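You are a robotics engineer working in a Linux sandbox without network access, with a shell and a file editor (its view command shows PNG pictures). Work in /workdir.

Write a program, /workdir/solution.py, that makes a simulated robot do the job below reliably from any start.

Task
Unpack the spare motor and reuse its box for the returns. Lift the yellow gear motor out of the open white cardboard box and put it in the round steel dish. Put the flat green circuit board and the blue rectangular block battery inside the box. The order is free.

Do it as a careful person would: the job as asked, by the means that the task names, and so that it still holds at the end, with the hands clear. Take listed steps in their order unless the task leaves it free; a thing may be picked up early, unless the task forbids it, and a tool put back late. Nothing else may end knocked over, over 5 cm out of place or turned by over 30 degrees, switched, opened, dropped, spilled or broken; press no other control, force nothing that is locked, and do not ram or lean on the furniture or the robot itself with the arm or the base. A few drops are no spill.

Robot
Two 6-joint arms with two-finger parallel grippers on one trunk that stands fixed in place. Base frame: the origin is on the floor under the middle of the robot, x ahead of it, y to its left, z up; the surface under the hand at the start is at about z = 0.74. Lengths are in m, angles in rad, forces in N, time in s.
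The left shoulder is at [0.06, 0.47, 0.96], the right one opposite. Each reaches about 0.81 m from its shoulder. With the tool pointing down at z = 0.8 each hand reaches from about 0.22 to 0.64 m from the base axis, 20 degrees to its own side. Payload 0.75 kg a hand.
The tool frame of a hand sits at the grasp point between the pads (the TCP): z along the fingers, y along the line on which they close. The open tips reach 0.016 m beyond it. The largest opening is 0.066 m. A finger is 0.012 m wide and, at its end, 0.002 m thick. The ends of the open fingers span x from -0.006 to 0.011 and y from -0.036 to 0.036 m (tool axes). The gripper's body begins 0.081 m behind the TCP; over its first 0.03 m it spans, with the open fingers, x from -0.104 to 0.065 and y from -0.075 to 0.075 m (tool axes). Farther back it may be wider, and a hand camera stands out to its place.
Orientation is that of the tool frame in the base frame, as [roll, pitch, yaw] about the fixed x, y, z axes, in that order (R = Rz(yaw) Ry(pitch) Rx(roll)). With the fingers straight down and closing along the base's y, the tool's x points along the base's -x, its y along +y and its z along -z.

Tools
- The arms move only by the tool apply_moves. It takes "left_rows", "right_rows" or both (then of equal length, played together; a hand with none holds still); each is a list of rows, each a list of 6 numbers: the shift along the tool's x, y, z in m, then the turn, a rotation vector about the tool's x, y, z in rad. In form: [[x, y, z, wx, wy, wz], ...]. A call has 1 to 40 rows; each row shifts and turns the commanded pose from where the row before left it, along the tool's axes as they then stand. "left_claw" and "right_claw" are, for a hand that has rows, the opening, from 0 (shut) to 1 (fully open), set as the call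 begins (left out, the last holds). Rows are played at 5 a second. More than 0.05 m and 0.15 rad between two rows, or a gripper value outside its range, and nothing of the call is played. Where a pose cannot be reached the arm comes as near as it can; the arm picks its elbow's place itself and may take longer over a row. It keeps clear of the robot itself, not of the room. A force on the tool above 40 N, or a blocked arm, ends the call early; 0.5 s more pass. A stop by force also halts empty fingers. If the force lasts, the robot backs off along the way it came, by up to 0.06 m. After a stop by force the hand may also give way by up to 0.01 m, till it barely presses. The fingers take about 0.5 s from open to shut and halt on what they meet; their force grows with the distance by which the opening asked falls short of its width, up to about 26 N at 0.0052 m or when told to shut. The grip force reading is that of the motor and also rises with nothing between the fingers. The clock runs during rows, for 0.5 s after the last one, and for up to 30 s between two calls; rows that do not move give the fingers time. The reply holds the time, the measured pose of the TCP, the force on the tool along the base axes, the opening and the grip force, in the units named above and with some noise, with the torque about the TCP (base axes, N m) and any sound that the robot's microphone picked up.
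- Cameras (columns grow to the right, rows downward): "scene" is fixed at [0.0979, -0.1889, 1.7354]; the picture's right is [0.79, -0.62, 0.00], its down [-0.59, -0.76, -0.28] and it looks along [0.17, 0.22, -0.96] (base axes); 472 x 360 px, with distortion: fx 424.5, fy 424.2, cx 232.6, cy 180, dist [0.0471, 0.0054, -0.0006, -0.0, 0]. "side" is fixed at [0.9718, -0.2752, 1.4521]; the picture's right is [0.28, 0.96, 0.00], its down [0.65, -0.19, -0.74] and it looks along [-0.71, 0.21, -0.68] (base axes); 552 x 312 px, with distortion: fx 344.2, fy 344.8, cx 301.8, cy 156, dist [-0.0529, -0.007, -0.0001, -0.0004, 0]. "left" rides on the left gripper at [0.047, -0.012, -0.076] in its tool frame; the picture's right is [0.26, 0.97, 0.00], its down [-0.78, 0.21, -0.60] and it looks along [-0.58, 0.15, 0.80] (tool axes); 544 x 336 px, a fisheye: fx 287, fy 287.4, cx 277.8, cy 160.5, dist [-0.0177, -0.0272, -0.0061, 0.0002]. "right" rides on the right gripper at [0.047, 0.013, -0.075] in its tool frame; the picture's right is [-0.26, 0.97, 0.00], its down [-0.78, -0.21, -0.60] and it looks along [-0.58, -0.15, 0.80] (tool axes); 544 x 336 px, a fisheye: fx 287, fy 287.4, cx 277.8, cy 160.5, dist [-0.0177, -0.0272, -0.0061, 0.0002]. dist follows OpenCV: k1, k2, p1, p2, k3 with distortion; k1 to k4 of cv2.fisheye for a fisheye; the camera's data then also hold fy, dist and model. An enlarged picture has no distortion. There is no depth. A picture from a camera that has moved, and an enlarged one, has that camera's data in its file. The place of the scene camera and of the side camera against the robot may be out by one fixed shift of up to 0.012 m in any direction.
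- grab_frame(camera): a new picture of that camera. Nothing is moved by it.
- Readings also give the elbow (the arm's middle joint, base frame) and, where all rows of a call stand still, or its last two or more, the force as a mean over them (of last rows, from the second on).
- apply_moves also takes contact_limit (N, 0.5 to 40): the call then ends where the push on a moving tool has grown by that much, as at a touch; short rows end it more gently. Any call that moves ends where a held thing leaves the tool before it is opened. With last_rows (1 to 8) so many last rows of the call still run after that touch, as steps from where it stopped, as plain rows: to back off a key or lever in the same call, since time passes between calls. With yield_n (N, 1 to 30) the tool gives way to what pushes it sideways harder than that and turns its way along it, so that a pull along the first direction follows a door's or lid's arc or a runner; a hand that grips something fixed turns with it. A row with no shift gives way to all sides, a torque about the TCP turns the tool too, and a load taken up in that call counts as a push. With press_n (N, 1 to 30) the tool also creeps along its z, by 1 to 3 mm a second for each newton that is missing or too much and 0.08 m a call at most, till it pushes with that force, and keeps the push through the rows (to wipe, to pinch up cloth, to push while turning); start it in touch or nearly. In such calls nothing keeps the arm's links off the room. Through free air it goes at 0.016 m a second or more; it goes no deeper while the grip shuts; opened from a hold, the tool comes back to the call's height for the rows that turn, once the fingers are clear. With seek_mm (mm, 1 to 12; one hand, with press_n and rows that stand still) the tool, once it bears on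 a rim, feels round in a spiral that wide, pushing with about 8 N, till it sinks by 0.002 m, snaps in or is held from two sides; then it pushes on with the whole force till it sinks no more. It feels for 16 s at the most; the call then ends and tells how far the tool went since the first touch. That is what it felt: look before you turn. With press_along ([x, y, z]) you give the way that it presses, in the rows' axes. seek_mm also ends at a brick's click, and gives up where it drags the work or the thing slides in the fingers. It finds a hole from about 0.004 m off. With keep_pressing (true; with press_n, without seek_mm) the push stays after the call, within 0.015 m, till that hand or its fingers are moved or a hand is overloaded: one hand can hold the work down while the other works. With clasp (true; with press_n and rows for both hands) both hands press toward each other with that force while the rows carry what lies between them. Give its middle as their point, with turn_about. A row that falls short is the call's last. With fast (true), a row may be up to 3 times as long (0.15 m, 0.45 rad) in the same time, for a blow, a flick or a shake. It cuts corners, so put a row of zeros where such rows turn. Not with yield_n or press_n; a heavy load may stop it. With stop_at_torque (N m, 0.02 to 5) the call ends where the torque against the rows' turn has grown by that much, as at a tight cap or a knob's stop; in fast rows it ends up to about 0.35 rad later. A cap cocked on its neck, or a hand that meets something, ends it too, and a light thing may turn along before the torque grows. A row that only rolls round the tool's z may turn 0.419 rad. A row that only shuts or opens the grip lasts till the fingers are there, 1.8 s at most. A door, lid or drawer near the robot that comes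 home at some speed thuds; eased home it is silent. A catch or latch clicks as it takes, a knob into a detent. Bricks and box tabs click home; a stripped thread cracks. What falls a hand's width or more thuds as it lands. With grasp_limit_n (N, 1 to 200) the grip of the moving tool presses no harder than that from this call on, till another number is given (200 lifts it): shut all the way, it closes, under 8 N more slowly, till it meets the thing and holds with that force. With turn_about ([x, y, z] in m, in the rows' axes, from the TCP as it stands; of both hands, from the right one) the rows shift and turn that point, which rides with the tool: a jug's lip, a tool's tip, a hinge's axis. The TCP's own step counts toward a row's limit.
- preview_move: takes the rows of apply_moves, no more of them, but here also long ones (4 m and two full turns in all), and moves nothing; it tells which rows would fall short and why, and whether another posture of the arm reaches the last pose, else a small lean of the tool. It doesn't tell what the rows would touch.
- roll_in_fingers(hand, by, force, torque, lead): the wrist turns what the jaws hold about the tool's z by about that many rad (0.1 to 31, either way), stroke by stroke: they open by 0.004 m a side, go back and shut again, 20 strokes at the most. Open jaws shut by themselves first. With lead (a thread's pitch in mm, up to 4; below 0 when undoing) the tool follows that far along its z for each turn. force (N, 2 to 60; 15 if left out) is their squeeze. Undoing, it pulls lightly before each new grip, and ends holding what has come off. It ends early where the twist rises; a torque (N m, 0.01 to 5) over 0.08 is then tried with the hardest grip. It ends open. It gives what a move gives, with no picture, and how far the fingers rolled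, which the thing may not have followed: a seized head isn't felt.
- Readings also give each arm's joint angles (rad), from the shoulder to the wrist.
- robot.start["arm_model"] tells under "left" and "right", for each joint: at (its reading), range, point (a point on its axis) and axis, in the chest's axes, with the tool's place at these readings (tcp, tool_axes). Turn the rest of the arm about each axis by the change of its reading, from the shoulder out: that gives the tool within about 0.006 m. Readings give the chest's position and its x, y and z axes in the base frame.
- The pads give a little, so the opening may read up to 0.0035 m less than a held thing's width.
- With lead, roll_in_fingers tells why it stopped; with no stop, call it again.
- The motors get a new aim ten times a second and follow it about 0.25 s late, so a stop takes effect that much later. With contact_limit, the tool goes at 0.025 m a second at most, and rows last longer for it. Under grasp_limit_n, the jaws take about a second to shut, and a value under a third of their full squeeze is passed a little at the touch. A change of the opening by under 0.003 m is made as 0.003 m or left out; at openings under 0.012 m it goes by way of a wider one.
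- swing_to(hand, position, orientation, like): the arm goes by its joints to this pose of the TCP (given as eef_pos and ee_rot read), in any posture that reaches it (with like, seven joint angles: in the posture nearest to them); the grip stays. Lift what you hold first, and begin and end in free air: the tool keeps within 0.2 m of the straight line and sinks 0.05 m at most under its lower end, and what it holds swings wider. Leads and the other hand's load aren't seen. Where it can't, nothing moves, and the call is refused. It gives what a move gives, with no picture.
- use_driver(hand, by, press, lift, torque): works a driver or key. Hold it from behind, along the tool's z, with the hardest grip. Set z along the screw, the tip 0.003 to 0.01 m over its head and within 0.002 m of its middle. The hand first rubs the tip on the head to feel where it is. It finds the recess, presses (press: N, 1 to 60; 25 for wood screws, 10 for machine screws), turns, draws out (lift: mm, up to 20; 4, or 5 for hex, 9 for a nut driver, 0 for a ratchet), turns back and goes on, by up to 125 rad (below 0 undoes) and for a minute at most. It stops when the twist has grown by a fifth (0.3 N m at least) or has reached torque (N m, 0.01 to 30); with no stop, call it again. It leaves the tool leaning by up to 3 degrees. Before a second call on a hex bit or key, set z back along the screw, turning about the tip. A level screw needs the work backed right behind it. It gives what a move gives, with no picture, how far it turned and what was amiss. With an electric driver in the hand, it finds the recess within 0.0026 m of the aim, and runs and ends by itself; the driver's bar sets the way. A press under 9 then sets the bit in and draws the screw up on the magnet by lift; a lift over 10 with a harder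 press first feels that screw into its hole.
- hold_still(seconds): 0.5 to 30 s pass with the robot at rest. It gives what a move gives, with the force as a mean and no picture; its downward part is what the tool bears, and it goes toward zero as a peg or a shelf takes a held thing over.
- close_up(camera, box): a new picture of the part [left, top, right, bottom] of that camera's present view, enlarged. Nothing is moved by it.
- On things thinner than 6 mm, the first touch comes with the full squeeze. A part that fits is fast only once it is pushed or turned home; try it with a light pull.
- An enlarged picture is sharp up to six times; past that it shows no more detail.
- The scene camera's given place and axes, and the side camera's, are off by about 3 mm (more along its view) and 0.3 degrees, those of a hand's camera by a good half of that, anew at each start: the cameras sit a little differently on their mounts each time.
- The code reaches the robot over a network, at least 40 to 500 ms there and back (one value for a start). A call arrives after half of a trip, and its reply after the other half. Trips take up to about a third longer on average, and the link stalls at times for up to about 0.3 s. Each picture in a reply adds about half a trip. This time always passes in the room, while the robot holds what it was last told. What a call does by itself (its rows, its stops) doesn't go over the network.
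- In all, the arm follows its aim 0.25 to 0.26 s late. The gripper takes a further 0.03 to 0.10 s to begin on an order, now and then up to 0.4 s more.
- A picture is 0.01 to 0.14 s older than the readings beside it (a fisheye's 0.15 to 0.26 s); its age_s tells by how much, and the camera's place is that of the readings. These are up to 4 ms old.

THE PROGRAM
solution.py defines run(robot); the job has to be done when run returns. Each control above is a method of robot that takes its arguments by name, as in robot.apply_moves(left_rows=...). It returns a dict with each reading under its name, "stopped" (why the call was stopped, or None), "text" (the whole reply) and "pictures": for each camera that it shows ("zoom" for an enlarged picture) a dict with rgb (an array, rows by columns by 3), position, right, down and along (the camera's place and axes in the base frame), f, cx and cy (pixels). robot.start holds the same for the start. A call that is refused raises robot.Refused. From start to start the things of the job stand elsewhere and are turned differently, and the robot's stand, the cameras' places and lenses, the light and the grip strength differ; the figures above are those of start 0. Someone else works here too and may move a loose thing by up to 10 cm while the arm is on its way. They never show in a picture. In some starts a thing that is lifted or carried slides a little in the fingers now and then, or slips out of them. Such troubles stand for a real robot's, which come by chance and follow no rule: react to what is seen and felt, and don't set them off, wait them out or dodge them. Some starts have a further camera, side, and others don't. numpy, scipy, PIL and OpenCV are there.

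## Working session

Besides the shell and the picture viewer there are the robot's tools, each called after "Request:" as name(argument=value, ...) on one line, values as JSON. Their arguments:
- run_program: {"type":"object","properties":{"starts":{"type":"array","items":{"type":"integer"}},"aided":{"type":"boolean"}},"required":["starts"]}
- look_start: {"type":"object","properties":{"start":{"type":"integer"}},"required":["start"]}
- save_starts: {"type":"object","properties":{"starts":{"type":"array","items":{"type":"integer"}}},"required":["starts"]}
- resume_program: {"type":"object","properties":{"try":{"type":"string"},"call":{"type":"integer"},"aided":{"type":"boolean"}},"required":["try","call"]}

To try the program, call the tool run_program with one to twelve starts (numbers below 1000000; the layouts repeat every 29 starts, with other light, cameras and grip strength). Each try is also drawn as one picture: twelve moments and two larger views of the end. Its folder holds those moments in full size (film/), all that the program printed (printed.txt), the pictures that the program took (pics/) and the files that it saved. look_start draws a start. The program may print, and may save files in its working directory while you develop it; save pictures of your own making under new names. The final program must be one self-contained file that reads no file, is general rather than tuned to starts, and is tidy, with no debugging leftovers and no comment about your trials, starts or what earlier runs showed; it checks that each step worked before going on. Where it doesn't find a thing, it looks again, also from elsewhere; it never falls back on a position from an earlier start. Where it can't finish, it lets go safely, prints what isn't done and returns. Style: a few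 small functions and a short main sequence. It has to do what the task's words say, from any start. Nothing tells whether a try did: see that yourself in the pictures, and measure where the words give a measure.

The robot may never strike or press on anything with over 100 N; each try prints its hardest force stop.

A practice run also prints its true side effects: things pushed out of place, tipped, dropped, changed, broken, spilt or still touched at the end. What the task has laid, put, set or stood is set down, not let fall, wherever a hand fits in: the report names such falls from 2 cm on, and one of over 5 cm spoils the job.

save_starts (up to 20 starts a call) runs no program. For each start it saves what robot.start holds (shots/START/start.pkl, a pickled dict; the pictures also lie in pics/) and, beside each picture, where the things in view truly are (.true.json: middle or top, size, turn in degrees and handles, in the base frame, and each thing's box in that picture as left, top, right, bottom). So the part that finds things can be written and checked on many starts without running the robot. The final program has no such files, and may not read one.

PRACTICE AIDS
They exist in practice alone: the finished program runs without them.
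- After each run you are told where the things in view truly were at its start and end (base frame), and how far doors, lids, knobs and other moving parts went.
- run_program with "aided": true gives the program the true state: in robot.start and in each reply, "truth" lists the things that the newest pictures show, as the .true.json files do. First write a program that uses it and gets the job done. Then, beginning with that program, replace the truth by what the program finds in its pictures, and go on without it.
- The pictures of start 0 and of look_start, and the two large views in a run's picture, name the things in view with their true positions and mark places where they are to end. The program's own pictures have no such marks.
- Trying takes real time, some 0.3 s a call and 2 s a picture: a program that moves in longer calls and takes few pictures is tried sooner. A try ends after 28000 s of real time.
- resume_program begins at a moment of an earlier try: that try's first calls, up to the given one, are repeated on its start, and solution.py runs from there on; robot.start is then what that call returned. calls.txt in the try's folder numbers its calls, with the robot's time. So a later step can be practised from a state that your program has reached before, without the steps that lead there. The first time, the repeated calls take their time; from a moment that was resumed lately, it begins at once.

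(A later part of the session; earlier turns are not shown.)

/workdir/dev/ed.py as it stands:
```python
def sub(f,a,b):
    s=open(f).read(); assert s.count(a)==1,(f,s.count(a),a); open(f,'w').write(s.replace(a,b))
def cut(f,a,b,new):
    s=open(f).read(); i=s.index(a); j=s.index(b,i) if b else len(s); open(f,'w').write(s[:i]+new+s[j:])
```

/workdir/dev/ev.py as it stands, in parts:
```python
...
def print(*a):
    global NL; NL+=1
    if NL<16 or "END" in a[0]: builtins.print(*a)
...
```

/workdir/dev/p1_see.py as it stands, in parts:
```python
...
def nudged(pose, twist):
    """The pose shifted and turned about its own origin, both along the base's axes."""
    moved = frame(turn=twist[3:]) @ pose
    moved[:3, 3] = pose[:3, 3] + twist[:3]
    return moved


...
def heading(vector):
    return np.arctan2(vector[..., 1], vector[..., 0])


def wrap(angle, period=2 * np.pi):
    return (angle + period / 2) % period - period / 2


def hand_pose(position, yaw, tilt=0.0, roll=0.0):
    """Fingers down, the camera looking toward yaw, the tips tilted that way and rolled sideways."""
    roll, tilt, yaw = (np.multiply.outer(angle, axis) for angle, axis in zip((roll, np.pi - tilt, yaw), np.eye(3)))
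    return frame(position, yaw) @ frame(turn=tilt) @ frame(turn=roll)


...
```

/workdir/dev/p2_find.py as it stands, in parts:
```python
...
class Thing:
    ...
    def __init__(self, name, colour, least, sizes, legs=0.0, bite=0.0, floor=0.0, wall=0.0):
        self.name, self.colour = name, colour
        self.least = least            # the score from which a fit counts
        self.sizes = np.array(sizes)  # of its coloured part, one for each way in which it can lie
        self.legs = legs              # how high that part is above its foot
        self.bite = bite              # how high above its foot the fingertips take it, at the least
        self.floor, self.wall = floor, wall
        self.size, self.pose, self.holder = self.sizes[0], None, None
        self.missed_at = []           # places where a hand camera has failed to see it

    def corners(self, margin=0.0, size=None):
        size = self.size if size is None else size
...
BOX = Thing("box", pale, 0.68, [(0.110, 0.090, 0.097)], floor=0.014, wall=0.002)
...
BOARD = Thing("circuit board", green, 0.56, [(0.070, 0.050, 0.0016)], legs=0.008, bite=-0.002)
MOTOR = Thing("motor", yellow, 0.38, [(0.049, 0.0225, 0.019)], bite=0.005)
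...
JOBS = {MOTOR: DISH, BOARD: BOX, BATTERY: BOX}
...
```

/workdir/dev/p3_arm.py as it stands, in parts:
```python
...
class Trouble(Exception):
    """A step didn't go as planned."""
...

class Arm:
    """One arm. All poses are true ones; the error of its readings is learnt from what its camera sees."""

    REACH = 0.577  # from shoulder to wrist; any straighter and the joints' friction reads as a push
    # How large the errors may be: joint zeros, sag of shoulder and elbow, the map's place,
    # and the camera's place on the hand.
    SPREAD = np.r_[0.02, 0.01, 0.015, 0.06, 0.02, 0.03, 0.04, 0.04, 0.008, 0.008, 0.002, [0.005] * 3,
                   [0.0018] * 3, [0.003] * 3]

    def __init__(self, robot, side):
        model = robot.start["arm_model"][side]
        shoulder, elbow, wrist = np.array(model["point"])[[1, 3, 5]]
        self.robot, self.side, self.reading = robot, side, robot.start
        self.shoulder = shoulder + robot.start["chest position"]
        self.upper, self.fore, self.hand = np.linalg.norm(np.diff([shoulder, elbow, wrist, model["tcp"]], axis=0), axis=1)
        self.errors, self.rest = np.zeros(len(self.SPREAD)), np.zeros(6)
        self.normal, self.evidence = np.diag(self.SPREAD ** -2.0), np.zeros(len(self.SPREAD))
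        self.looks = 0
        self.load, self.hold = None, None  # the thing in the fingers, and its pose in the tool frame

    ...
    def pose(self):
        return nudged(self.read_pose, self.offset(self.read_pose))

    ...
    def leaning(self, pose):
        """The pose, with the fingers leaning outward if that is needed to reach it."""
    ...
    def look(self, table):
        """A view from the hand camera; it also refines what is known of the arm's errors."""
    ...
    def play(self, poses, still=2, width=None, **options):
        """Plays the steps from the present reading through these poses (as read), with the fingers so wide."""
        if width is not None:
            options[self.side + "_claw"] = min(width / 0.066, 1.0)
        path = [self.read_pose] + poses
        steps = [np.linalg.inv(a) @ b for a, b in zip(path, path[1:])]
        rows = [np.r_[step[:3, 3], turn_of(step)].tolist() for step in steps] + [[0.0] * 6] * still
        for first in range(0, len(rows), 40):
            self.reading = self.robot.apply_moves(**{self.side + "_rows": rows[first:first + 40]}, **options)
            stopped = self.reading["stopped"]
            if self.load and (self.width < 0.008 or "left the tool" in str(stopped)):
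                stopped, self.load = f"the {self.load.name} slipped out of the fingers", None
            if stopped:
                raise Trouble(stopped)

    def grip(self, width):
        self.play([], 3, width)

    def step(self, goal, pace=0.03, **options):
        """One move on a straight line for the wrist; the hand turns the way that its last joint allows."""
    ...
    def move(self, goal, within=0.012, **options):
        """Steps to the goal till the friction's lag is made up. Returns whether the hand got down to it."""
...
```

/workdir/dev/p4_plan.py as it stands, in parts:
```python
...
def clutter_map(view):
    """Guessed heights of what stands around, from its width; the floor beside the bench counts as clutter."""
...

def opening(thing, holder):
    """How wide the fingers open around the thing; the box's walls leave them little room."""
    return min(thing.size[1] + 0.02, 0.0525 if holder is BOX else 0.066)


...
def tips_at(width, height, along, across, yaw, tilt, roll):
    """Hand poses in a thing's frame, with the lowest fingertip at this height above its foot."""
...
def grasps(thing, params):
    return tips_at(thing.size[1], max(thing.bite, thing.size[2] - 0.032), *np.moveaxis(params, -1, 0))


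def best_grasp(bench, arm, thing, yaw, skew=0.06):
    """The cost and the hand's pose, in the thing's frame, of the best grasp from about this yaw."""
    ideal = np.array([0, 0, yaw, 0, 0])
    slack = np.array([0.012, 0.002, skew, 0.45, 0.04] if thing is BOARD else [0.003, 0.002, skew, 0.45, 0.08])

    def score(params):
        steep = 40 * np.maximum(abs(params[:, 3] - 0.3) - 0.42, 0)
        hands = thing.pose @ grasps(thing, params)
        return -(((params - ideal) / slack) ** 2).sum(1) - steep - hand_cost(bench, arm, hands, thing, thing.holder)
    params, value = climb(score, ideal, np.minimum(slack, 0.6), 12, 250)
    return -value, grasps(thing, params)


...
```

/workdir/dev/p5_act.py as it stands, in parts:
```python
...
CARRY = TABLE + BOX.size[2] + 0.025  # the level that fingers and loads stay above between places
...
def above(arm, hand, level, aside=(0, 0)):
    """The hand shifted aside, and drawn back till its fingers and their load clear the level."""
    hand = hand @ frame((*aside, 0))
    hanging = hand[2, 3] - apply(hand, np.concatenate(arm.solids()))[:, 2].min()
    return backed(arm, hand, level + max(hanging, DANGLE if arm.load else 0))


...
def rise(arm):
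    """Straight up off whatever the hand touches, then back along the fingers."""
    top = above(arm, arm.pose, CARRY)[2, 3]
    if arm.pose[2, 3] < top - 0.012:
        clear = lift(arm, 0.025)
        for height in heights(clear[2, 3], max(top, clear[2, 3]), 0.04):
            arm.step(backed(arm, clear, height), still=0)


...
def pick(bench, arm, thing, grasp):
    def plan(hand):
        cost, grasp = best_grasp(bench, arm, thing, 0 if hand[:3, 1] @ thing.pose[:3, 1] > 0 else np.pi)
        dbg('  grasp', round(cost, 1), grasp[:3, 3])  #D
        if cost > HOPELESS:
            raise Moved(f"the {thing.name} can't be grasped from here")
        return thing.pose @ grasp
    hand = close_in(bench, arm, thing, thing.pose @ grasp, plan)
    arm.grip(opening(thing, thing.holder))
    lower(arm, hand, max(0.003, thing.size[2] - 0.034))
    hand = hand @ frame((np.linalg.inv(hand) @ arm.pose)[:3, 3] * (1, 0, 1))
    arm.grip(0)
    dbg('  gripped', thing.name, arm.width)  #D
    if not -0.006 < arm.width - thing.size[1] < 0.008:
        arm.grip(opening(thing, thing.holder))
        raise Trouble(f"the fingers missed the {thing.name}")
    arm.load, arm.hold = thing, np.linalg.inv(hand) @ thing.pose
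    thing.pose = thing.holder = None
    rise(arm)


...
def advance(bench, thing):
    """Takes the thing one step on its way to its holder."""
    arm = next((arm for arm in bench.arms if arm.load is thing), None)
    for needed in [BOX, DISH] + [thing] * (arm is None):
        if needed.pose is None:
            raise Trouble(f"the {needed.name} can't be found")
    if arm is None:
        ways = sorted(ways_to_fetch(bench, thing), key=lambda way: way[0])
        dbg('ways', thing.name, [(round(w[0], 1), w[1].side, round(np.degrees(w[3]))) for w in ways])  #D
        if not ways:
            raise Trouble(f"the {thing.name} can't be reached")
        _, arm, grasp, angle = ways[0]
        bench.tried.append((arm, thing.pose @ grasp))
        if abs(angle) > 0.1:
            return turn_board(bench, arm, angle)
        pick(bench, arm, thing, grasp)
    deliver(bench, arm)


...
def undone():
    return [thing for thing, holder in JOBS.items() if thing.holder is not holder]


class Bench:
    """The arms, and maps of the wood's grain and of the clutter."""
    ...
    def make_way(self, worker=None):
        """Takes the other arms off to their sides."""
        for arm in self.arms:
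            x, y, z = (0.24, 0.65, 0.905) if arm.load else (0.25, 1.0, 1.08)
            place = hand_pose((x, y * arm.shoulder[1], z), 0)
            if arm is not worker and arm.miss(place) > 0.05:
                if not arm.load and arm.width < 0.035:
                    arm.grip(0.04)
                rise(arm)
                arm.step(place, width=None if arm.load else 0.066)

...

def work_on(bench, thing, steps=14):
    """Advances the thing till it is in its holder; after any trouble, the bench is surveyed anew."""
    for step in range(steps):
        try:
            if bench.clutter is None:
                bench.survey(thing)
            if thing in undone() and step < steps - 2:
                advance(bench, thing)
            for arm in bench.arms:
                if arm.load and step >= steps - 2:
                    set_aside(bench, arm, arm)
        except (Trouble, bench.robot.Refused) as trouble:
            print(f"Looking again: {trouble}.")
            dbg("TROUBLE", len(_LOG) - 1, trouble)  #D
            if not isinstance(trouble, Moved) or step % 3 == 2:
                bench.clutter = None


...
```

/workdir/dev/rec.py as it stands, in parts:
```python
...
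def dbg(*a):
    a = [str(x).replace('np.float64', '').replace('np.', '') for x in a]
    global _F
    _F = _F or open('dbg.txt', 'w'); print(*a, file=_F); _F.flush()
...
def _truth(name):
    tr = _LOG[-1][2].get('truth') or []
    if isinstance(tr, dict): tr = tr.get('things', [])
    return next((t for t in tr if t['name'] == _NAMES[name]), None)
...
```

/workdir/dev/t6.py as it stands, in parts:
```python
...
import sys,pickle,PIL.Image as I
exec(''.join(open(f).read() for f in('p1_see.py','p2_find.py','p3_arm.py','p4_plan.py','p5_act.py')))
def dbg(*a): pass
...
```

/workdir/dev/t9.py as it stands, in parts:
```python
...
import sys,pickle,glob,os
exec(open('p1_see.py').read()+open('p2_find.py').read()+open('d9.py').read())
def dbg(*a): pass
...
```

View /workdir/dev/h.png

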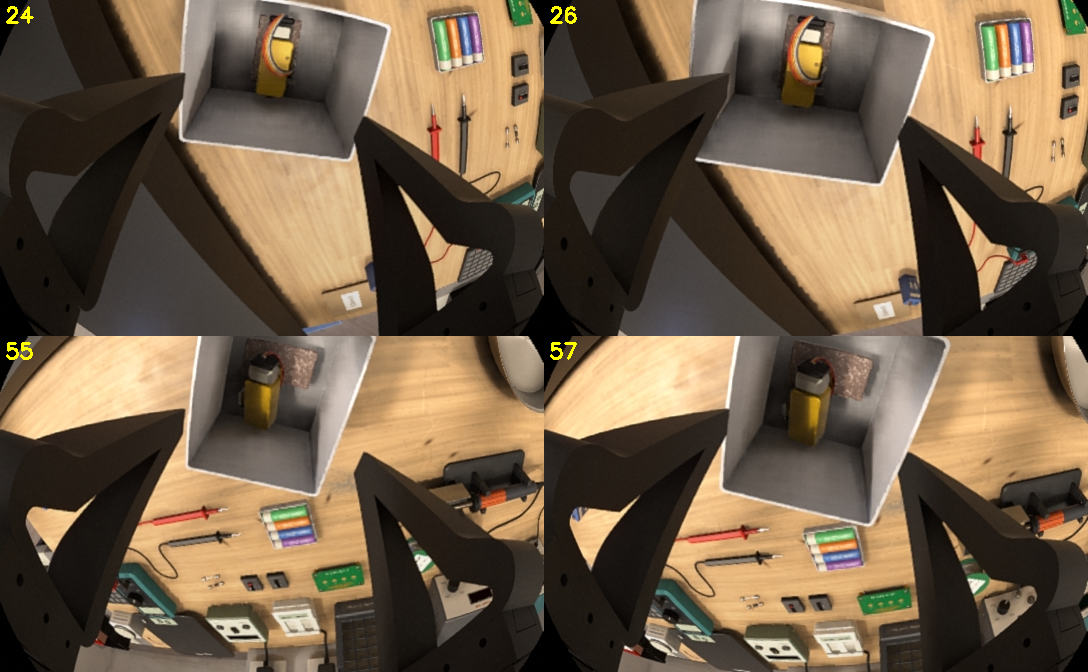

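```bash
cd /workdir/dev; cat > e1.py <<'EOF'
from ed import *
sub('p2_find.py',"""        self.missed_at = []           # places where a hand camera has failed to see it
""","""        self.missed_at = []           # places where a hand camera has failed to see it
        self.handled = False
""")
sub('p3_arm.py',"""class Arm:
    \"\"\"One arm.""","""class Lost(Trouble):
    \"\"\"A thing can't be seen or can't be reached.\"\"\"


class Arm:
    \"\"\"One arm.""")
sub('p3_arm.py',"""        self.looks = 0
""","""        self.looks, self.asked = 0, self.width
""")
sub('p3_arm.py',"""            options[self.side + "_claw"] = min(width / 0.066, 1.0)
""","""            self.asked, options[self.side + "_claw"] = width, min(width / 0.066, 1.0)
""")
sub('p4_plan.py','''def opening(thing, holder):
    """How wide the fingers open around the thing; the box's walls leave them little room."""
    return''','''def askew(thing):
    """By what angle the thing is turned from lying across the box."""
    return wrap(heading(thing.pose[:3, 1]) - heading(BOX.pose[:3, 0]), np.pi)


def opening(thing, holder):
    """How wide the fingers open around the thing; the box's walls leave them little room."""
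    if thing.holder is BOX and abs(askew(thing)) > 0.25:
        return 0.051 if abs(askew(thing)) < 0.95 else 0.031
    return''')
sub('p4_plan.py','''    return tips_at(thing.size[1], max(thing.bite, thing.size[2] - 0.032), *np.moveaxis(params, -1, 0))
''','''    sunk = 0.006 * (thing.holder is BOX and thing.handled)  # it may have come to lie beside the box's foam pad
    return tips_at(thing.size[1], max(thing.bite, thing.size[2] - 0.032) - sunk, *np.moveaxis(params, -1, 0))
''')
sub('p4_plan.py','''    ideal = np.array([0, 0, yaw, 0, 0])
    slack = np.array([0.012, 0.002, skew, 0.45, 0.04] if thing is BOARD else [0.003, 0.002, skew, 0.45, 0.08])
''','''    ideal = np.array([0, 0, yaw, 0, 0], float)
    slack = np.array([0.012, 0.002, skew, 0.45, 0.04] if thing is BOARD else [0.003, 0.002, skew, 0.45, 0.08])
    if thing.holder is BOX:  # the fingers fit in only when square to the walls
        ideal[2] += np.copysign(np.pi / 2, askew(thing)) * (abs(askew(thing)) > 0.95) - askew(thing)
        slack[4] += 0.2 * thing.handled
''')
sub('p5_act.py','''    top = above(arm, arm.pose, CARRY)[2, 3]
''','''    if arm.width < arm.asked - 0.002:  # wedged between the box's walls, the fingers would lift it
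        arm.grip(arm.width - 0.005)
    top = above(arm, arm.pose, CARRY)[2, 3]
''')
sub('p5_act.py','''    arm.grip(0)
    dbg('  gripped\'''','''    arm.grip(0)
    thing.handled = True
    dbg('  gripped\'''')
sub('p5_act.py','''                if not arm.load and arm.width < 0.035:
                    arm.grip(0.04)
''','''                if not arm.load and arm.asked == 0:
                    arm.grip(max(arm.width + 0.005, 0.03))
''')
sub('p5_act.py','''raise Trouble(f"the {needed.name} can't be found")''','''raise Lost(f"the {needed.name} can't be found")''')
sub('p5_act.py','''raise Trouble(f"the {thing.name} can't be reached")''','''raise Lost(f"the {thing.name} can't be reached")''')
cut('p5_act.py','def work_on(',None,'''def attempt(bench, step, *arguments):
    """Carries out a step, and returns the trouble that it met, if any."""
    try:
        step(bench, *arguments)
    except (Trouble, bench.robot.Refused) as trouble:
        print(f"Trouble: {trouble}.")
        dbg("TROUBLE", len(_LOG) - 1, trouble)  #D
        return trouble


def work_on(bench, thing, patience=14):
    """Advances the thing till it is in its holder; after trouble, the bench is surveyed anew."""
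    while thing in undone() and patience > 0:
        if bench.clutter is None:
            trouble = attempt(bench, Bench.survey, thing)
            patience -= bool(trouble)
        else:
            trouble = attempt(bench, advance, thing)
            patience -= 4 if isinstance(trouble, Lost) else 1
        if trouble and (not isinstance(trouble, Moved) or patience % 3 == 2):
            bench.clutter = None
    for arm in bench.arms * 3:
        if arm.load:
            attempt(bench, set_aside, arm, arm)


def run(robot):
    bench = Bench(robot)
    for thing in JOBS:
        if thing is MOTOR or MOTOR.holder is not BOX:
            work_on(bench, thing)
    for _ in range(3):
        attempt(bench, Bench.make_way)
    for thing in undone():
        print(f"Not done: the {thing.name} isn't in the {JOBS[thing].name}.")
''')
EOF
python3 e1.py; grep -n "clutter" p4_plan.py p5_act.py
```

```text
p4_plan.py:5:GRID = 0.004                         # side of a cell of the clutter map
p4_plan.py:15:def clutter_map(view):
p4_plan.py:16:    """Guessed heights of what stands around, from its width; the floor beside the bench counts as clutter."""
p4_plan.py:51:        depth += 0.25 * np.maximum(TABLE + on_map(bench.clutter, points) - points[..., 2], 0)
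p4_plan.py:123:    room = cv2.distanceTransform((bench.clutter < 0.003).astype(np.uint8), cv2.DIST_L2, 3) * GRID
p5_act.py:232:    """The arms, and maps of the wood's grain and of the clutter."""
p5_act.py:236:        self.table = self.clutter = None
p5_act.py:275:        self.clutter = clutter_map(scene)
p5_act.py:299:        if bench.clutter is None:
p5_act.py:306:            bench.clutter = None
```

```bash
cd /workdir/dev; cat > e1.py <<'EOF'
from ed import *
sub('p3_arm.py',"""            self.asked, options[self.side + "_claw"] = width, min(width / 0.066, 1.0)
""","""            self.asked = min(width, 0.066)
            options[self.side + "_claw"] = self.asked / 0.066
""")
sub('p5_act.py',"""        self.table = self.clutter = None
""","""        self.table, self.clutter, self.surveyed = None, None, False
""")
sub('p5_act.py',"""        self.clutter = clutter_map(scene)
""","""        self.clutter, self.surveyed = clutter_map(scene), True
""")
cut('p5_act.py','        if bench.clutter is None:','    for arm in bench.arms * 3','''        if bench.surveyed:
            trouble = attempt(bench, advance, thing)
            patience -= 4 if isinstance(trouble, Lost) else 1
        else:
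            trouble = attempt(bench, Bench.survey, thing)
            patience -= bool(trouble)
        if trouble and (not isinstance(trouble, Moved) or patience % 3 == 2):
            bench.surveyed = False
''')
EOF
python3 e1.py; cat > drop2.py <<'EOF'


# ---- development: lets the motor fall back into the box a few times, to try the recovery
_deliver, _n = deliver, [0]
_rng = None
def deliver(bench, arm):
    global _rng
    _rng = _rng or np.random.default_rng(int(bench.robot.start['left_eef_pos'][0] * 1e4))
    thing = arm.load
    dbg('LIFTED', _n[0], arm.width)
    if _n[0] < 4:
        _n[0] += 1
        yaw = heading(arm.pose[:3, 1]) - np.pi / 2 + _rng.uniform(-1.2, 1.2)
        goal = hand_pose(np.r_[BOX.pose[:2, 3] + _rng.normal(0, 0.004, 2), arm.pose[2, 3]], yaw, _rng.uniform(0, 0.4))
        arm.move(arm.leaning(goal), 0.004); arm.move(arm.leaning(nudged(goal, np.r_[0, 0, -0.035, 0, 0, 0])), 0.004); arm.load = None
        arm.grip(arm.width + 0.006); arm.grip(0)
        arm.look(bench.table)
        m, b = _truth('motor'), _truth('box')
        if m and b:
            a = np.radians(b['yaw']); d = (np.array(m['centre']) - b['centre'])[:2] * 1e3
            dbg('DROPPED', 'along %.0f across %.0f z %.3f askew %.0f tilt %s' % (d @ [np.cos(a), np.sin(a)], d @ [-np.sin(a), np.cos(a)], m['centre'][2], np.degrees(wrap(np.radians(m['yaw']) - a, np.pi)), m['tilt']))
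        raise Trouble('test drop')
    return _deliver(bench, arm)
def _run(robot):
    bench = Bench(robot)
    work_on(bench, MOTOR, 13)
    attempt(bench, Bench.make_way)
EOF
cat p1_see.py p2_find.py p3_arm.py p4_plan.py p5_act.py rec.py drop2.py > ../solution.py; python3 -m py_compile ../solution.py; rm -rf ../__pycache__
```

```text
(no output)
```

Request:
run_program(starts=[80,60,64,78,82,84,70,71], aided=true)

```text
start 80: the program ran to its end; ended at 426 s after 287 calls; force stops 7, the hardest at 40 N; side effects: spares box was pushed out of place; picture: runs/025_start80/film.png
truly, at the start (base frame, m): gear motor middle [0.294, 0.183, 0.766], turned -29.0 degrees; parts dish top [0.281, 0.455, 0.754], turned 102.0 degrees; blinker kit board middle [0.586, 0.193, 0.746], turned 92.0 degrees; spares box middle [0.293, 0.186, 0.788], turned -29.0 degrees; block battery middle [0.329, -0.162, 0.764], turned 135.0 degrees; red probe middle [0.428, 0.035, 0.745], turned -90.0 degrees; foam pad middle [0.293, 0.186, 0.748], turned -29.0 degrees; black probe middle [0.47, 0.035, 0.745], turned -90.0 degrees; green rechargeable cell middle [0.446, 0.15, 0.748], turned -90.0 degrees; orange rechargeable cell middle [0.461, 0.15, 0.748], turned -90.0 degrees; red test lead middle [0.44, -0.144, 0.746]; blue rechargeable cell middle [0.476, 0.15, 0.748], turned -90.0 degrees; black test lead plug middle [0.51, -0.13, 0.779], turned -90.0 degrees; cell tray middle [0.47, 0.15, 0.744], turned -90.0 degrees; black test lead middle [0.502, -0.078, 0.746]; purple rechargeable cell middle [0.491, 0.15, 0.748], turned -90.0 degrees
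truly, at the end (base frame, m): gear motor middle [0.266, 0.434, 0.792], turned -120.0 degrees; parts dish top [0.281, 0.455, 0.754], turned 103.0 degrees; blinker kit board middle [0.586, 0.193, 0.746], turned 92.0 degrees; spares box middle [0.266, 0.458, 0.819], turned -19.0 degrees; block battery middle [0.329, -0.162, 0.764], turned 135.0 degrees; motor axle middle [0.243, 0.433, 0.797], turned to 0.1 degrees (shut 0.0, open 360.0); foam pad middle [0.261, 0.454, 0.777], turned -32.0 degrees; steel parts dish middle [0.281, 0.455, 0.761], turned 103.0 degrees; soldering iron middle [0.456, 0.386, 0.78], turned -90.0 degrees; iron stand middle [0.455, 0.372, 0.763], turned -90.0 degrees; spares box lid middle [0.28, -0.25, 0.744], turned -90.0 degrees; supply lead plug middle [0.463, 0.619, 0.768], turned -90.0 degrees; LED lamp board middle [0.455, 0.6, 0.749], turned -90.0 degrees; push switch bin middle [0.52, -0.427, 0.765], turned -90.0 degrees; iron cord middle [0.533, 0.475, 0.751]; front corner bin middle [0.54, -0.561, 0.765], turned -90.0 degrees
truly, parts that move: motor axle turns from 0 (shut) to 360 (open) degrees: -0 at the start, -0 to 0.1 on the way, 0.1 at the end; front case latch turns from 0 (shut) to 178 (open) degrees: 178 at the start, 178 to 178 on the way, 178 at the end; meter dial turns from 0 (shut) to 270 (open) degrees: 0 at the start, 0 to 0 on the way, 0 at the end; switch plunger slides from 0 (shut) to 2 (open) mm: -0 at the start, -0 to -0 on the way, -0 at the end
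Trouble: test drop.
Trouble: the motor lies otherwise than it did.
Trouble: stopped in row 2 (left hand): the force on the tool passed its limit at 40 N (the readings are from after the stop); the commanded pose is now the measured one.
Trouble: stopped in row 1 (left hand): the force on the tool passed its limit at 40 N (the readings are from after the stop); the commanded pose is now the measured one.
Trouble: the fingers missed the motor.
Trouble: stopped in row 1 (left hand): the force on the tool passed its limit at 40 N (the readings are from after the stop); the commanded pose is now the measured one.
Trouble: stopped in row 1 (left hand): the force on the tool passed its limit at 40 N (the readings are from after the stop); the commanded pose is now the measured one.
Trouble: stopped in row 2 (left hand): the force on the tool passed its limit at 40 N (the readings are from after the stop); the commanded pose is now the measured one.
Trouble: the motor lies otherwise than it did.
Trouble: stopped in row 1 (left hand): the force on the tool passed its limit at 40 N (the readings are from after the stop); the commanded pose is now the measured one.
Trouble: stopped in row 1 (left hand): the force on the tool passed its limit at 40 N (the readings are from after the stop); the commanded pose is now the measured one.

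start 60: the program ran to its end; ended at 281 s after 135 calls; force stops 0; side effects: gear motor was dropped, not set down; gear motor was let fall 9 cm into its place; picture: runs/025_start60/film.png
truly, at the start (base frame, m): gear motor middle [0.358, -0.091, 0.766], turned 38.0 degrees; parts dish top [0.302, 0.16, 0.754], turned 164.0 degrees; blinker kit board middle [0.506, 0.026, 0.746], turned -163.0 degrees; spares box middle [0.355, -0.091, 0.788], turned 38.0 degrees; block battery middle [0.335, -0.269, 0.764], turned 24.0 degrees; steel parts dish middle [0.302, 0.16, 0.761], turned 164.0 degrees; soldering iron middle [0.506, 0.186, 0.78], turned -90.0 degrees; foam pad middle [0.355, -0.091, 0.748], turned 38.0 degrees; iron stand middle [0.505, 0.172, 0.763], turned -90.0 degrees; green rechargeable cell middle [0.496, -0.05, 0.748], turned -90.0 degrees; orange rechargeable cell middle [0.511, -0.05, 0.748], turned -90.0 degrees; blue rechargeable cell middle [0.526, -0.05, 0.748], turned -90.0 degrees; cell tray middle [0.52, -0.05, 0.744], turned -90.0 degrees; purple rechargeable cell middle [0.541, -0.05, 0.748], turned -90.0 degrees; tin of brass wool middle [0.59, 0.165, 0.755], turned -90.0 degrees; reel of solder middle [0.607, 0.1, 0.755], turned 150.0 degrees
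truly, at the end (base frame, m): gear motor middle [0.347, -0.114, 0.765], turned -22.0 degrees; parts dish top [0.302, 0.16, 0.754], turned 164.0 degrees; blinker kit board middle [0.506, 0.026, 0.746], turned -163.0 degrees; spares box middle [0.354, -0.092, 0.788], turned 38.0 degrees; block battery middle [0.335, -0.269, 0.764], turned 24.0 degrees; spares box lid middle [0.33, -0.45, 0.744], turned -90.0 degrees; microfibre cloth middle [0.339, 0.708, 0.761], its own corners [[0.384, 0.811, 0.743], [0.42, 0.695, 0.743], [0.289, 0.578, 0.743], [0.339, 0.767, 0.804]], 28% lying open; supply lead plug middle [0.513, 0.419, 0.768], turned -90.0 degrees; nail brush middle [0.5, 0.57, 0.757], turned -80.0 degrees; LED lamp board middle [0.505, 0.4, 0.749], turned -90.0 degrees; red test lead middle [0.49, -0.344, 0.746]; red test lead plug middle [0.56, -0.36, 0.779], turned -90.0 degrees
truly, parts that move: voltage dial turns from 0 (shut) to 270 (open) degrees: 0 at the start, 0 to 0 on the way, 0 at the end; meter dial turns from 0 (shut) to 270 (open) degrees: 0 at the start, 0 to 0 on the way, 0 at the end; motor axle turns from 0 (shut) to 360 (open) degrees: -0 at the start, -0 to -0 on the way, -0 at the end
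Trouble: test drop.
Trouble: the motor lies otherwise than it did.
Trouble: the motor lies otherwise than it did.
Trouble: the motor lies otherwise than it did.
Trouble: the motor lies otherwise than it did.
Trouble: the motor lies otherwise than it did.
Trouble: the motor lies otherwise than it did.
Trouble: the motor lies otherwise than it did.
Trouble: the motor lies otherwise than it did.
Trouble: the motor lies otherwise than it did.
Trouble: the motor lies otherwise than it did.
Trouble: the motor lies otherwise than it did.
Trouble: the motor lies otherwise than it did.

start 64: the program ran to its end; ended at 723 s after 446 calls; force stops 8, the hardest at 44 N; side effects: none; picture: runs/025_start64/film.png
truly, at the start (base frame, m): gear motor middle [0.322, 0.033, 0.766], turned 44.0 degrees; parts dish top [0.311, 0.296, 0.754], turned -173.0 degrees; blinker kit board middle [0.612, 0.154, 0.746], turned 154.0 degrees; spares box middle [0.319, 0.033, 0.788], turned 44.0 degrees; block battery middle [0.357, -0.151, 0.764], turned 153.0 degrees; motor axle middle [0.345, 0.027, 0.763], turned to -0.0 degrees (shut 0.0, open 360.0); steel parts dish middle [0.311, 0.296, 0.761], turned -173.0 degrees; foam pad middle [0.319, 0.033, 0.748], turned 44.0 degrees; soldering iron middle [0.506, 0.336, 0.78], turned -90.0 degrees; green rechargeable cell middle [0.496, 0.1, 0.748], turned -90.0 degrees; orange rechargeable cell middle [0.511, 0.1, 0.748], turned -90.0 degrees; blue rechargeable cell middle [0.526, 0.1, 0.748], turned -90.0 degrees; iron stand middle [0.505, 0.322, 0.763], turned -90.0 degrees; cell tray middle [0.52, 0.1, 0.744], turned -90.0 degrees; purple rechargeable cell middle [0.541, 0.1, 0.748], turned -90.0 degrees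; red probe middle [0.478, -0.015, 0.745], turned -90.0 degrees
truly, at the end (base frame, m): gear motor middle [0.379, 0.16, 0.754], turned 74.0 degrees; parts dish top [0.312, 0.296, 0.754], turned -173.0 degrees; blinker kit board middle [0.612, 0.154, 0.746], turned 154.0 degrees; spares box middle [0.323, 0.019, 0.788], turned 46.0 degrees; block battery middle [0.357, -0.151, 0.764], turned 153.0 degrees; steel parts dish middle [0.312, 0.296, 0.761], turned -173.0 degrees; spares box lid middle [0.33, -0.3, 0.744], turned -90.0 degrees; soldering iron middle [0.506, 0.336, 0.78], turned -90.0 degrees; supply lead plug middle [0.513, 0.569, 0.768], turned -90.0 degrees; LED lamp board middle [0.505, 0.55, 0.749], turned -90.0 degrees; iron stand middle [0.505, 0.322, 0.763], turned -90.0 degrees
truly, parts that move: motor axle turns from 0 (shut) to 360 (open) degrees: -0 at the start, -0 to -0 on the way, -0 at the end; meter dial turns from 0 (shut) to 270 (open) degrees: 0 at the start, 0 to 0 on the way, 0 at the end; switch plunger slides from 0 (shut) to 2 (open) mm: -0 at the start, -0 to -0 on the way, -0 at the end
Trouble: test drop.
Trouble: test drop.
Trouble: test drop.
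Trouble: test drop.
Trouble: something is in the hand's way.
Trouble: stopped in row 3 (left hand): the force on the tool passed its limit at 40 N (the readings are from after the stop); the commanded pose is now the measured one.
Trouble: stopped in row 3 (left hand): the force on the tool passed its limit at 43 N (the readings are from after the stop); the commanded pose is now the measured one.
Trouble: stopped in row 3 (left hand): the force on the tool passed its limit at 40 N (the readings are from after the stop); the commanded pose is now the measured one.
Trouble: stopped in row 2 (left hand): the force on the tool passed its limit at 41 N (the readings are from after the stop); the commanded pose is now the measured one.
Trouble: stopped in row 3 (left hand): the force on the tool passed its limit at 40 N (the readings are from after the stop); the commanded pose is now the measured one.
Trouble: stopped in row 2 (left hand): the force on the tool passed its limit at 44 N (the readings are from after the stop); the commanded pose is now the measured one.
Trouble: stopped in row 2 (left hand): the force on the tool passed its limit at 42 N (the readings are from after the stop); the commanded pose is now the measured one.
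Trouble: stopped in row 3 (left hand): the force on the tool passed its limit at 40 N (the readings are from after the stop); the commanded pose is now the measured one.

start 78: the program ran to its end; ended at 357 s after 240 calls; force stops 0; side effects: none; picture: runs/025_start78/film.png
truly, at the start (base frame, m): gear motor middle [0.343, -0.172, 0.766], turned -78.0 degrees; parts dish top [0.268, 0.07, 0.754], turned 175.0 degrees; blinker kit board middle [0.574, -0.058, 0.746], turned 28.0 degrees; spares box middle [0.345, -0.169, 0.788], turned -78.0 degrees; block battery middle [0.288, -0.282, 0.764], turned 130.0 degrees; steel parts dish middle [0.268, 0.07, 0.761], turned 175.0 degrees; soldering iron middle [0.456, 0.136, 0.78], turned -90.0 degrees; iron stand middle [0.455, 0.122, 0.763], turned -90.0 degrees; green rechargeable cell middle [0.446, -0.1, 0.748], turned -90.0 degrees; foam pad middle [0.345, -0.169, 0.748], turned -78.0 degrees; orange rechargeable cell middle [0.461, -0.1, 0.748], turned -90.0 degrees; blue rechargeable cell middle [0.476, -0.1, 0.748], turned -90.0 degrees; cell tray middle [0.47, -0.1, 0.744], turned -90.0 degrees; purple rechargeable cell middle [0.491, -0.1, 0.748], turned -90.0 degrees; tin of brass wool middle [0.54, 0.115, 0.755], turned -90.0 degrees; reel of solder middle [0.557, 0.05, 0.755], turned 150.0 degrees
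truly, at the end (base frame, m): gear motor middle [0.264, 0.069, 0.765], turned -48.0 degrees; parts dish top [0.268, 0.07, 0.754], turned 176.0 degrees; blinker kit board middle [0.574, -0.058, 0.746], turned 28.0 degrees; spares box middle [0.342, -0.151, 0.788], turned -80.0 degrees; block battery middle [0.288, -0.282, 0.764], turned 130.0 degrees; spares box lid middle [0.28, -0.5, 0.744], turned -90.0 degrees; microfibre cloth middle [0.289, 0.658, 0.761], its own corners [[0.334, 0.761, 0.743], [0.37, 0.645, 0.743], [0.239, 0.528, 0.743], [0.289, 0.717, 0.804]], 28% lying open; nail brush middle [0.45, 0.52, 0.757], turned -80.0 degrees; supply lead plug middle [0.463, 0.369, 0.768], turned -90.0 degrees; red test lead middle [0.44, -0.394, 0.746]; red test lead plug middle [0.51, -0.41, 0.779], turned -90.0 degrees; LED lamp board middle [0.455, 0.35, 0.749], turned -90.0 degrees; black test lead plug middle [0.51, -0.38, 0.779], turned -90.0 degrees; cross screwdriver middle [0.525, 0.5, 0.755], turned -86.0 degrees; meter dial middle [0.56, -0.395, 0.778], turned to 0.0 degrees (shut 0.0, open 270.0); black test lead middle [0.502, -0.328, 0.746]
truly, parts that move: meter dial turns from 0 (shut) to 270 (open) degrees: 0 at the start, 0 to 0 on the way, 0 at the end; motor axle turns from 0 (shut) to 360 (open) degrees: -0 at the start, -0 to -0 on the way, -0 at the end; voltage dial turns from 0 (shut) to 270 (open) degrees: 0 at the start, 0 to 0 on the way, 0 at the end; heat dial turns from 0 (shut) to 270 (open) degrees: 0 at the start, 0 to 0 on the way, 0 at the end
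Trouble: test drop.
Trouble: test drop.
Trouble: test drop.
Trouble: test drop.

start 82: the program ran to its end; ended at 475 s after 340 calls; force stops 0; side effects: spares box was pushed out of place; foam pad was dropped, not set down; spares box was dropped, not set down; picture: runs/025_start82/film.png
truly, at the start (base frame, m): gear motor middle [0.274, -0.102, 0.766], turned -170.0 degrees; parts dish top [0.352, 0.117, 0.754], turned -23.0 degrees; blinker kit board middle [0.605, -0.173, 0.746], turned 175.0 degrees; spares box middle [0.277, -0.104, 0.788], turned -170.0 degrees; block battery middle [0.318, -0.372, 0.764], turned -49.0 degrees; motor axle middle [0.258, -0.085, 0.763], turned to -0.0 degrees (shut 0.0, open 360.0); foam pad middle [0.277, -0.104, 0.748], turned -170.0 degrees; steel parts dish middle [0.352, 0.117, 0.761], turned -23.0 degrees; soldering iron middle [0.506, 0.036, 0.78], turned -90.0 degrees; iron stand middle [0.505, 0.022, 0.763], turned -90.0 degrees; green rechargeable cell middle [0.496, -0.2, 0.748], turned -90.0 degrees; tin of brass wool middle [0.59, 0.015, 0.755], turned -90.0 degrees; orange rechargeable cell middle [0.511, -0.2, 0.748], turned -90.0 degrees; blue rechargeable cell middle [0.526, -0.2, 0.748], turned -90.0 degrees; cell tray middle [0.52, -0.2, 0.744], turned -90.0 degrees; iron cord middle [0.583, 0.125, 0.751]
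truly, at the end (base frame, m): gear motor middle [0.38, -0.144, 0.756], turned 124.0 degrees; parts dish top [0.352, 0.117, 0.754], turned -23.0 degrees; blinker kit board middle [0.605, -0.173, 0.746], turned 175.0 degrees; spares box middle [0.412, -0.16, 0.788], turned 35.0 degrees; block battery middle [0.318, -0.372, 0.764], turned -49.0 degrees; microfibre cloth middle [0.339, 0.558, 0.761], its own corners [[0.384, 0.661, 0.743], [0.42, 0.545, 0.743], [0.289, 0.428, 0.743], [0.339, 0.617, 0.804]], 28% lying open; spares box lid middle [0.33, -0.6, 0.744], turned -90.0 degrees; nail brush middle [0.5, 0.42, 0.757], turned -80.0 degrees; red test lead middle [0.49, -0.494, 0.746]; red probe middle [0.478, -0.315, 0.745], turned -90.0 degrees; black test lead plug middle [0.56, -0.48, 0.779], turned -90.0 degrees; red test lead plug middle [0.56, -0.51, 0.779], turned -90.0 degrees
truly, parts that move: motor axle turns from 0 (shut) to 360 (open) degrees: -0 at the start, -23.3 to -0 on the way, -23.1 at the end; voltage dial turns from 0 (shut) to 270 (open) degrees: 0 at the start, 0 to 0 on the way, 0 at the end; supply power key slides from 0 (shut) to 2 (open) mm: -0 at the start, -0 to -0 on the way, -0 at the end
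Trouble: test drop.
Trouble: test drop.
Trouble: the motor slipped out of the fingers.
Trouble: the fingers missed the motor.
Trouble: the motor lies otherwise than it did.
Trouble: something is in the hand's way.
Trouble: the fingers missed the motor.
Trouble: -0.001515151515151519 is not a number from 0 to 1.
Trouble: the box can't be found.
Trouble: something is in the hand's way.

start 84: the program ran to its end; ended at 530 s after 361 calls; force stops 1, the hardest at 40 N; side effects: none; picture: runs/025_start84/film.png
truly, at the start (base frame, m): gear motor middle [0.339, -0.055, 0.766], turned 70.0 degrees; parts dish top [0.285, 0.129, 0.754], turned 131.0 degrees; blinker kit board middle [0.52, -0.035, 0.746], turned -90.0 degrees; spares box middle [0.336, -0.057, 0.788], turned 70.0 degrees; block battery middle [0.226, -0.278, 0.764], turned -116.0 degrees; red probe middle [0.428, -0.215, 0.745], turned -90.0 degrees; black probe middle [0.47, -0.215, 0.745], turned -90.0 degrees; green rechargeable cell middle [0.446, -0.1, 0.748], turned -90.0 degrees; foam pad middle [0.336, -0.057, 0.748], turned 70.0 degrees; orange rechargeable cell middle [0.461, -0.1, 0.748], turned -90.0 degrees; blue rechargeable cell middle [0.476, -0.1, 0.748], turned -90.0 degrees; black test lead plug middle [0.51, -0.38, 0.779], turned -90.0 degrees; cell tray middle [0.47, -0.1, 0.744], turned -90.0 degrees; steel parts dish middle [0.285, 0.129, 0.761], turned 131.0 degrees; black test lead middle [0.502, -0.328, 0.746]; purple rechargeable cell middle [0.491, -0.1, 0.748], turned -90.0 degrees
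truly, at the end (base frame, m): gear motor middle [0.295, 0.124, 0.766], turned 48.0 degrees; parts dish top [0.285, 0.129, 0.754], turned 131.0 degrees; blinker kit board middle [0.52, -0.035, 0.746], turned -90.0 degrees; spares box middle [0.346, -0.068, 0.788], turned 73.0 degrees; block battery middle [0.226, -0.278, 0.764], turned -116.0 degrees; spares box lid middle [0.28, -0.5, 0.744], turned -90.0 degrees; nail brush middle [0.45, 0.52, 0.757], turned -80.0 degrees; supply lead plug middle [0.463, 0.369, 0.768], turned -90.0 degrees; red test lead middle [0.44, -0.394, 0.746]; LED lamp board middle [0.455, 0.35, 0.749], turned -90.0 degrees; red test lead plug middle [0.51, -0.41, 0.779], turned -90.0 degrees; black test lead plug middle [0.51, -0.38, 0.779], turned -90.0 degrees; cross screwdriver middle [0.525, 0.5, 0.755], turned -86.0 degrees; supply lead middle [0.532, 0.339, 0.76]; meter dial middle [0.56, -0.395, 0.778], turned to 0.0 degrees (shut 0.0, open 270.0); black test lead middle [0.502, -0.328, 0.746]
truly, parts that move: meter dial turns from 0 (shut) to 270 (open) degrees: 0 at the start, 0 to 0 on the way, 0 at the end; voltage dial turns from 0 (shut) to 270 (open) degrees: 0 at the start, 0 to 0 on the way, 0 at the end; supply power key slides from 0 (shut) to 2 (open) mm: -0 at the start, -0 to -0 on the way, -0 at the end; heat dial turns from 0 (shut) to 270 (open) degrees: 0 at the start, 0 to 0 on the way, 0 at the end; motor axle turns from 0 (shut) to 360 (open) degrees: -0 at the start, -0 to -0 on the way, -0 at the end
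Trouble: test drop.
Trouble: something is in the hand's way.
Trouble: test drop.
Trouble: the fingers missed the motor.
Trouble: something is in the hand's way.
Trouble: test drop.
Trouble: something is in the hand's way.
Trouble: something is in the hand's way.
Trouble: test drop.
Trouble: the fingers missed the motor.
Trouble: stopped in row 1 (left hand): the force on the tool passed its limit at 40 N (the readings are from after the stop); the commanded pose is now the measured one.

start 70: the program ran to its end; ended at 823 s after 455 calls; force stops 0; side effects: foam pad tipped; spares box was pushed out of place; spares box was dropped, not set down; gear motor was dropped, not set down; gear motor was let fall 9 cm into its place; picture: runs/025_start70/film.png
truly, at the start (base frame, m): gear motor middle [0.416, -0.079, 0.766], turned 107.0 degrees; parts dish top [0.544, 0.141, 0.754], turned 98.0 degrees; blinker kit board middle [0.636, -0.281, 0.746], turned 118.0 degrees; spares box middle [0.414, -0.082, 0.788], turned 107.0 degrees; block battery middle [0.218, -0.228, 0.764], turned 128.0 degrees; red probe middle [0.398, -0.278, 0.745], turned -135.0 degrees; foam pad middle [0.414, -0.082, 0.748], turned 107.0 degrees; black probe middle [0.428, -0.308, 0.745], turned -135.0 degrees; green rechargeable cell middle [0.492, -0.209, 0.748], turned -135.0 degrees; orange rechargeable cell middle [0.502, -0.22, 0.748], turned -135.0 degrees; blue rechargeable cell middle [0.513, -0.23, 0.748], turned -135.0 degrees; cell tray middle [0.509, -0.226, 0.744], turned -135.0 degrees; purple rechargeable cell middle [0.524, -0.241, 0.748], turned -135.0 degrees; black test lead plug middle [0.34, -0.453, 0.779], turned -135.0 degrees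; red test lead middle [0.28, -0.413, 0.746]; black test lead middle [0.37, -0.41, 0.746]
truly, at the end (base frame, m): gear motor middle [0.405, -0.153, 0.753], turned -55.0 degrees; parts dish top [0.544, 0.141, 0.754], turned 98.0 degrees; blinker kit board middle [0.636, -0.281, 0.746], turned 118.0 degrees; spares box middle [0.406, -0.185, 0.788], turned -146.0 degrees; block battery middle [0.218, -0.228, 0.764], turned 128.0 degrees; red test lead plug middle [0.318, -0.474, 0.779], turned -135.0 degrees; black test lead plug middle [0.34, -0.453, 0.779], turned -135.0 degrees; meter dial middle [0.364, -0.499, 0.778], turned to 0.0 degrees (shut 0.0, open 270.0); red test lead middle [0.28, -0.413, 0.746]; multimeter middle [0.371, -0.506, 0.758], turned -135.0 degrees; black test lead middle [0.37, -0.41, 0.746]; new carbon filter middle [0.271, -0.599, 0.745], turned -135.0 degrees; switch plunger middle [0.148, -0.659, 0.783], slid to -0.0 (shut 0.0, open 0.002); push switch middle [0.14, -0.647, 0.774], turned -46.0 degrees; push switch middle [0.15, -0.661, 0.775], turned -123.0 degrees; switch plunger middle [0.133, -0.656, 0.779], slid to -0.0 (shut 0.0, open 0.002)
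truly, parts that move: meter dial turns from 0 (shut) to 270 (open) degrees: 0 at the start, 0 to 0 on the way, 0 at the end; front case latch turns from 0 (shut) to 178 (open) degrees: 178 at the start, 178 to 178 on the way, 178 at the end; kitchen scale tare button slides from 0 (shut) to 2 (open) mm: -0 at the start, -0 to -0 on the way, -0 at the end; switch plunger slides from 0 (shut) to 2 (open) mm: -0 at the start, -0 to -0 on the way, -0 at the end; motor axle turns from 0 (shut) to 360 (open) degrees: -0 at the start, -0 to 0.8 on the way, 0.8 at the end
Trouble: test drop.
Trouble: the motor lies otherwise than it did.
Trouble: the motor lies otherwise than it did.
Trouble: the motor slipped out of the fingers.
Trouble: test drop.
Trouble: the motor slipped out of the fingers.
Trouble: test drop.
Trouble: test drop.
Trouble: the motor slipped out of the fingers.
Trouble: the motor slipped out of the fingers.
Trouble: the fingers missed the motor.
Trouble: the fingers missed the motor.
Trouble: the box can't be found.

start 71: the program ran to its end; ended at 637 s after 381 calls; force stops 2, the hardest at 40 N; side effects: spares box was pushed out of place; picture: runs/025_start71/film.png
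truly, at the start (base frame, m): gear motor middle [0.324, -0.092, 0.766], turned -45.0 degrees; parts dish top [0.282, 0.227, 0.754], turned 9.0 degrees; blinker kit board middle [0.456, -0.023, 0.746], turned 19.0 degrees; spares box middle [0.324, -0.089, 0.788], turned -45.0 degrees; block battery middle [0.233, -0.187, 0.764], turned 36.0 degrees; soldering iron middle [0.456, 0.136, 0.78], turned -90.0 degrees; steel parts dish middle [0.282, 0.227, 0.761], turned 9.0 degrees; foam pad middle [0.324, -0.089, 0.748], turned -45.0 degrees; iron stand middle [0.455, 0.122, 0.763], turned -90.0 degrees; green rechargeable cell middle [0.446, -0.1, 0.748], turned -90.0 degrees; red probe middle [0.428, -0.215, 0.745], turned -90.0 degrees; orange rechargeable cell middle [0.461, -0.1, 0.748], turned -90.0 degrees; tin of brass wool middle [0.54, 0.115, 0.755], turned -90.0 degrees; blue rechargeable cell middle [0.476, -0.1, 0.748], turned -90.0 degrees; cell tray middle [0.47, -0.1, 0.744], turned -90.0 degrees; black probe middle [0.47, -0.215, 0.745], turned -90.0 degrees
truly, at the end (base frame, m): gear motor middle [0.447, -0.202, 0.756], turned -131.0 degrees; parts dish top [0.282, 0.227, 0.754], turned 9.0 degrees; blinker kit board middle [0.456, -0.023, 0.746], turned 19.0 degrees; spares box middle [0.411, -0.18, 0.788], turned -42.0 degrees; block battery middle [0.233, -0.187, 0.764], turned 36.0 degrees; spares box lid middle [0.28, -0.5, 0.744], turned -90.0 degrees; microfibre cloth middle [0.289, 0.658, 0.761], its own corners [[0.334, 0.761, 0.743], [0.37, 0.645, 0.743], [0.239, 0.528, 0.743], [0.289, 0.717, 0.804]], 28% lying open; nail brush middle [0.45, 0.52, 0.757], turned -80.0 degrees; red test lead middle [0.433, -0.4, 0.746]; supply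 lead plug middle [0.463, 0.369, 0.768], turned -90.0 degrees; red test lead plug middle [0.51, -0.41, 0.779], turned -90.0 degrees; black test lead plug middle [0.51, -0.38, 0.779], turned -90.0 degrees; LED lamp board middle [0.455, 0.35, 0.749], turned -90.0 degrees; steel parts dish middle [0.282, 0.227, 0.761], turned 9.0 degrees; cross screwdriver middle [0.525, 0.5, 0.755], turned -86.0 degrees; meter dial middle [0.56, -0.395, 0.778], turned to 0.0 degrees (shut 0.0, open 270.0)
truly, parts that move: meter dial turns from 0 (shut) to 270 (open) degrees: 0 at the start, 0 to 0 on the way, 0 at the end; voltage dial turns from 0 (shut) to 270 (open) degrees: 0 at the start, 0 to 0 on the way, 0 at the end; supply power key slides from 0 (shut) to 2 (open) mm: -0 at the start, -0 to -0 on the way, -0 at the end; station power key slides from 0 (shut) to 2 (open) mm: -0 at the start, -0 to -0 on the way, -0 at the end; motor axle turns from 0 (shut) to 360 (open) degrees: -0 at the start, -0 to -0 on the way, -0 at the end
Trouble: test drop.
Trouble: test drop.
Trouble: something is in the hand's way.
Trouble: something is in the hand's way.
Trouble: stopped in row 1 (left hand): the force on the tool passed its limit at 40 N (the readings are from after the stop); the commanded pose is now the measured one.
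Trouble: something is in the hand's way.
Trouble: something is in the hand's way.
Trouble: something is in the hand's way.
Trouble: something is in the hand's way.
Trouble: something is in the hand's way.
Trouble: something is in the hand's way.
Trouble: stopped in row 3 (right hand): the force on the tool passed its limit at 40 N (the readings are from after the stop); the commanded pose is now the measured one.
Trouble: something is in the hand's way.
```

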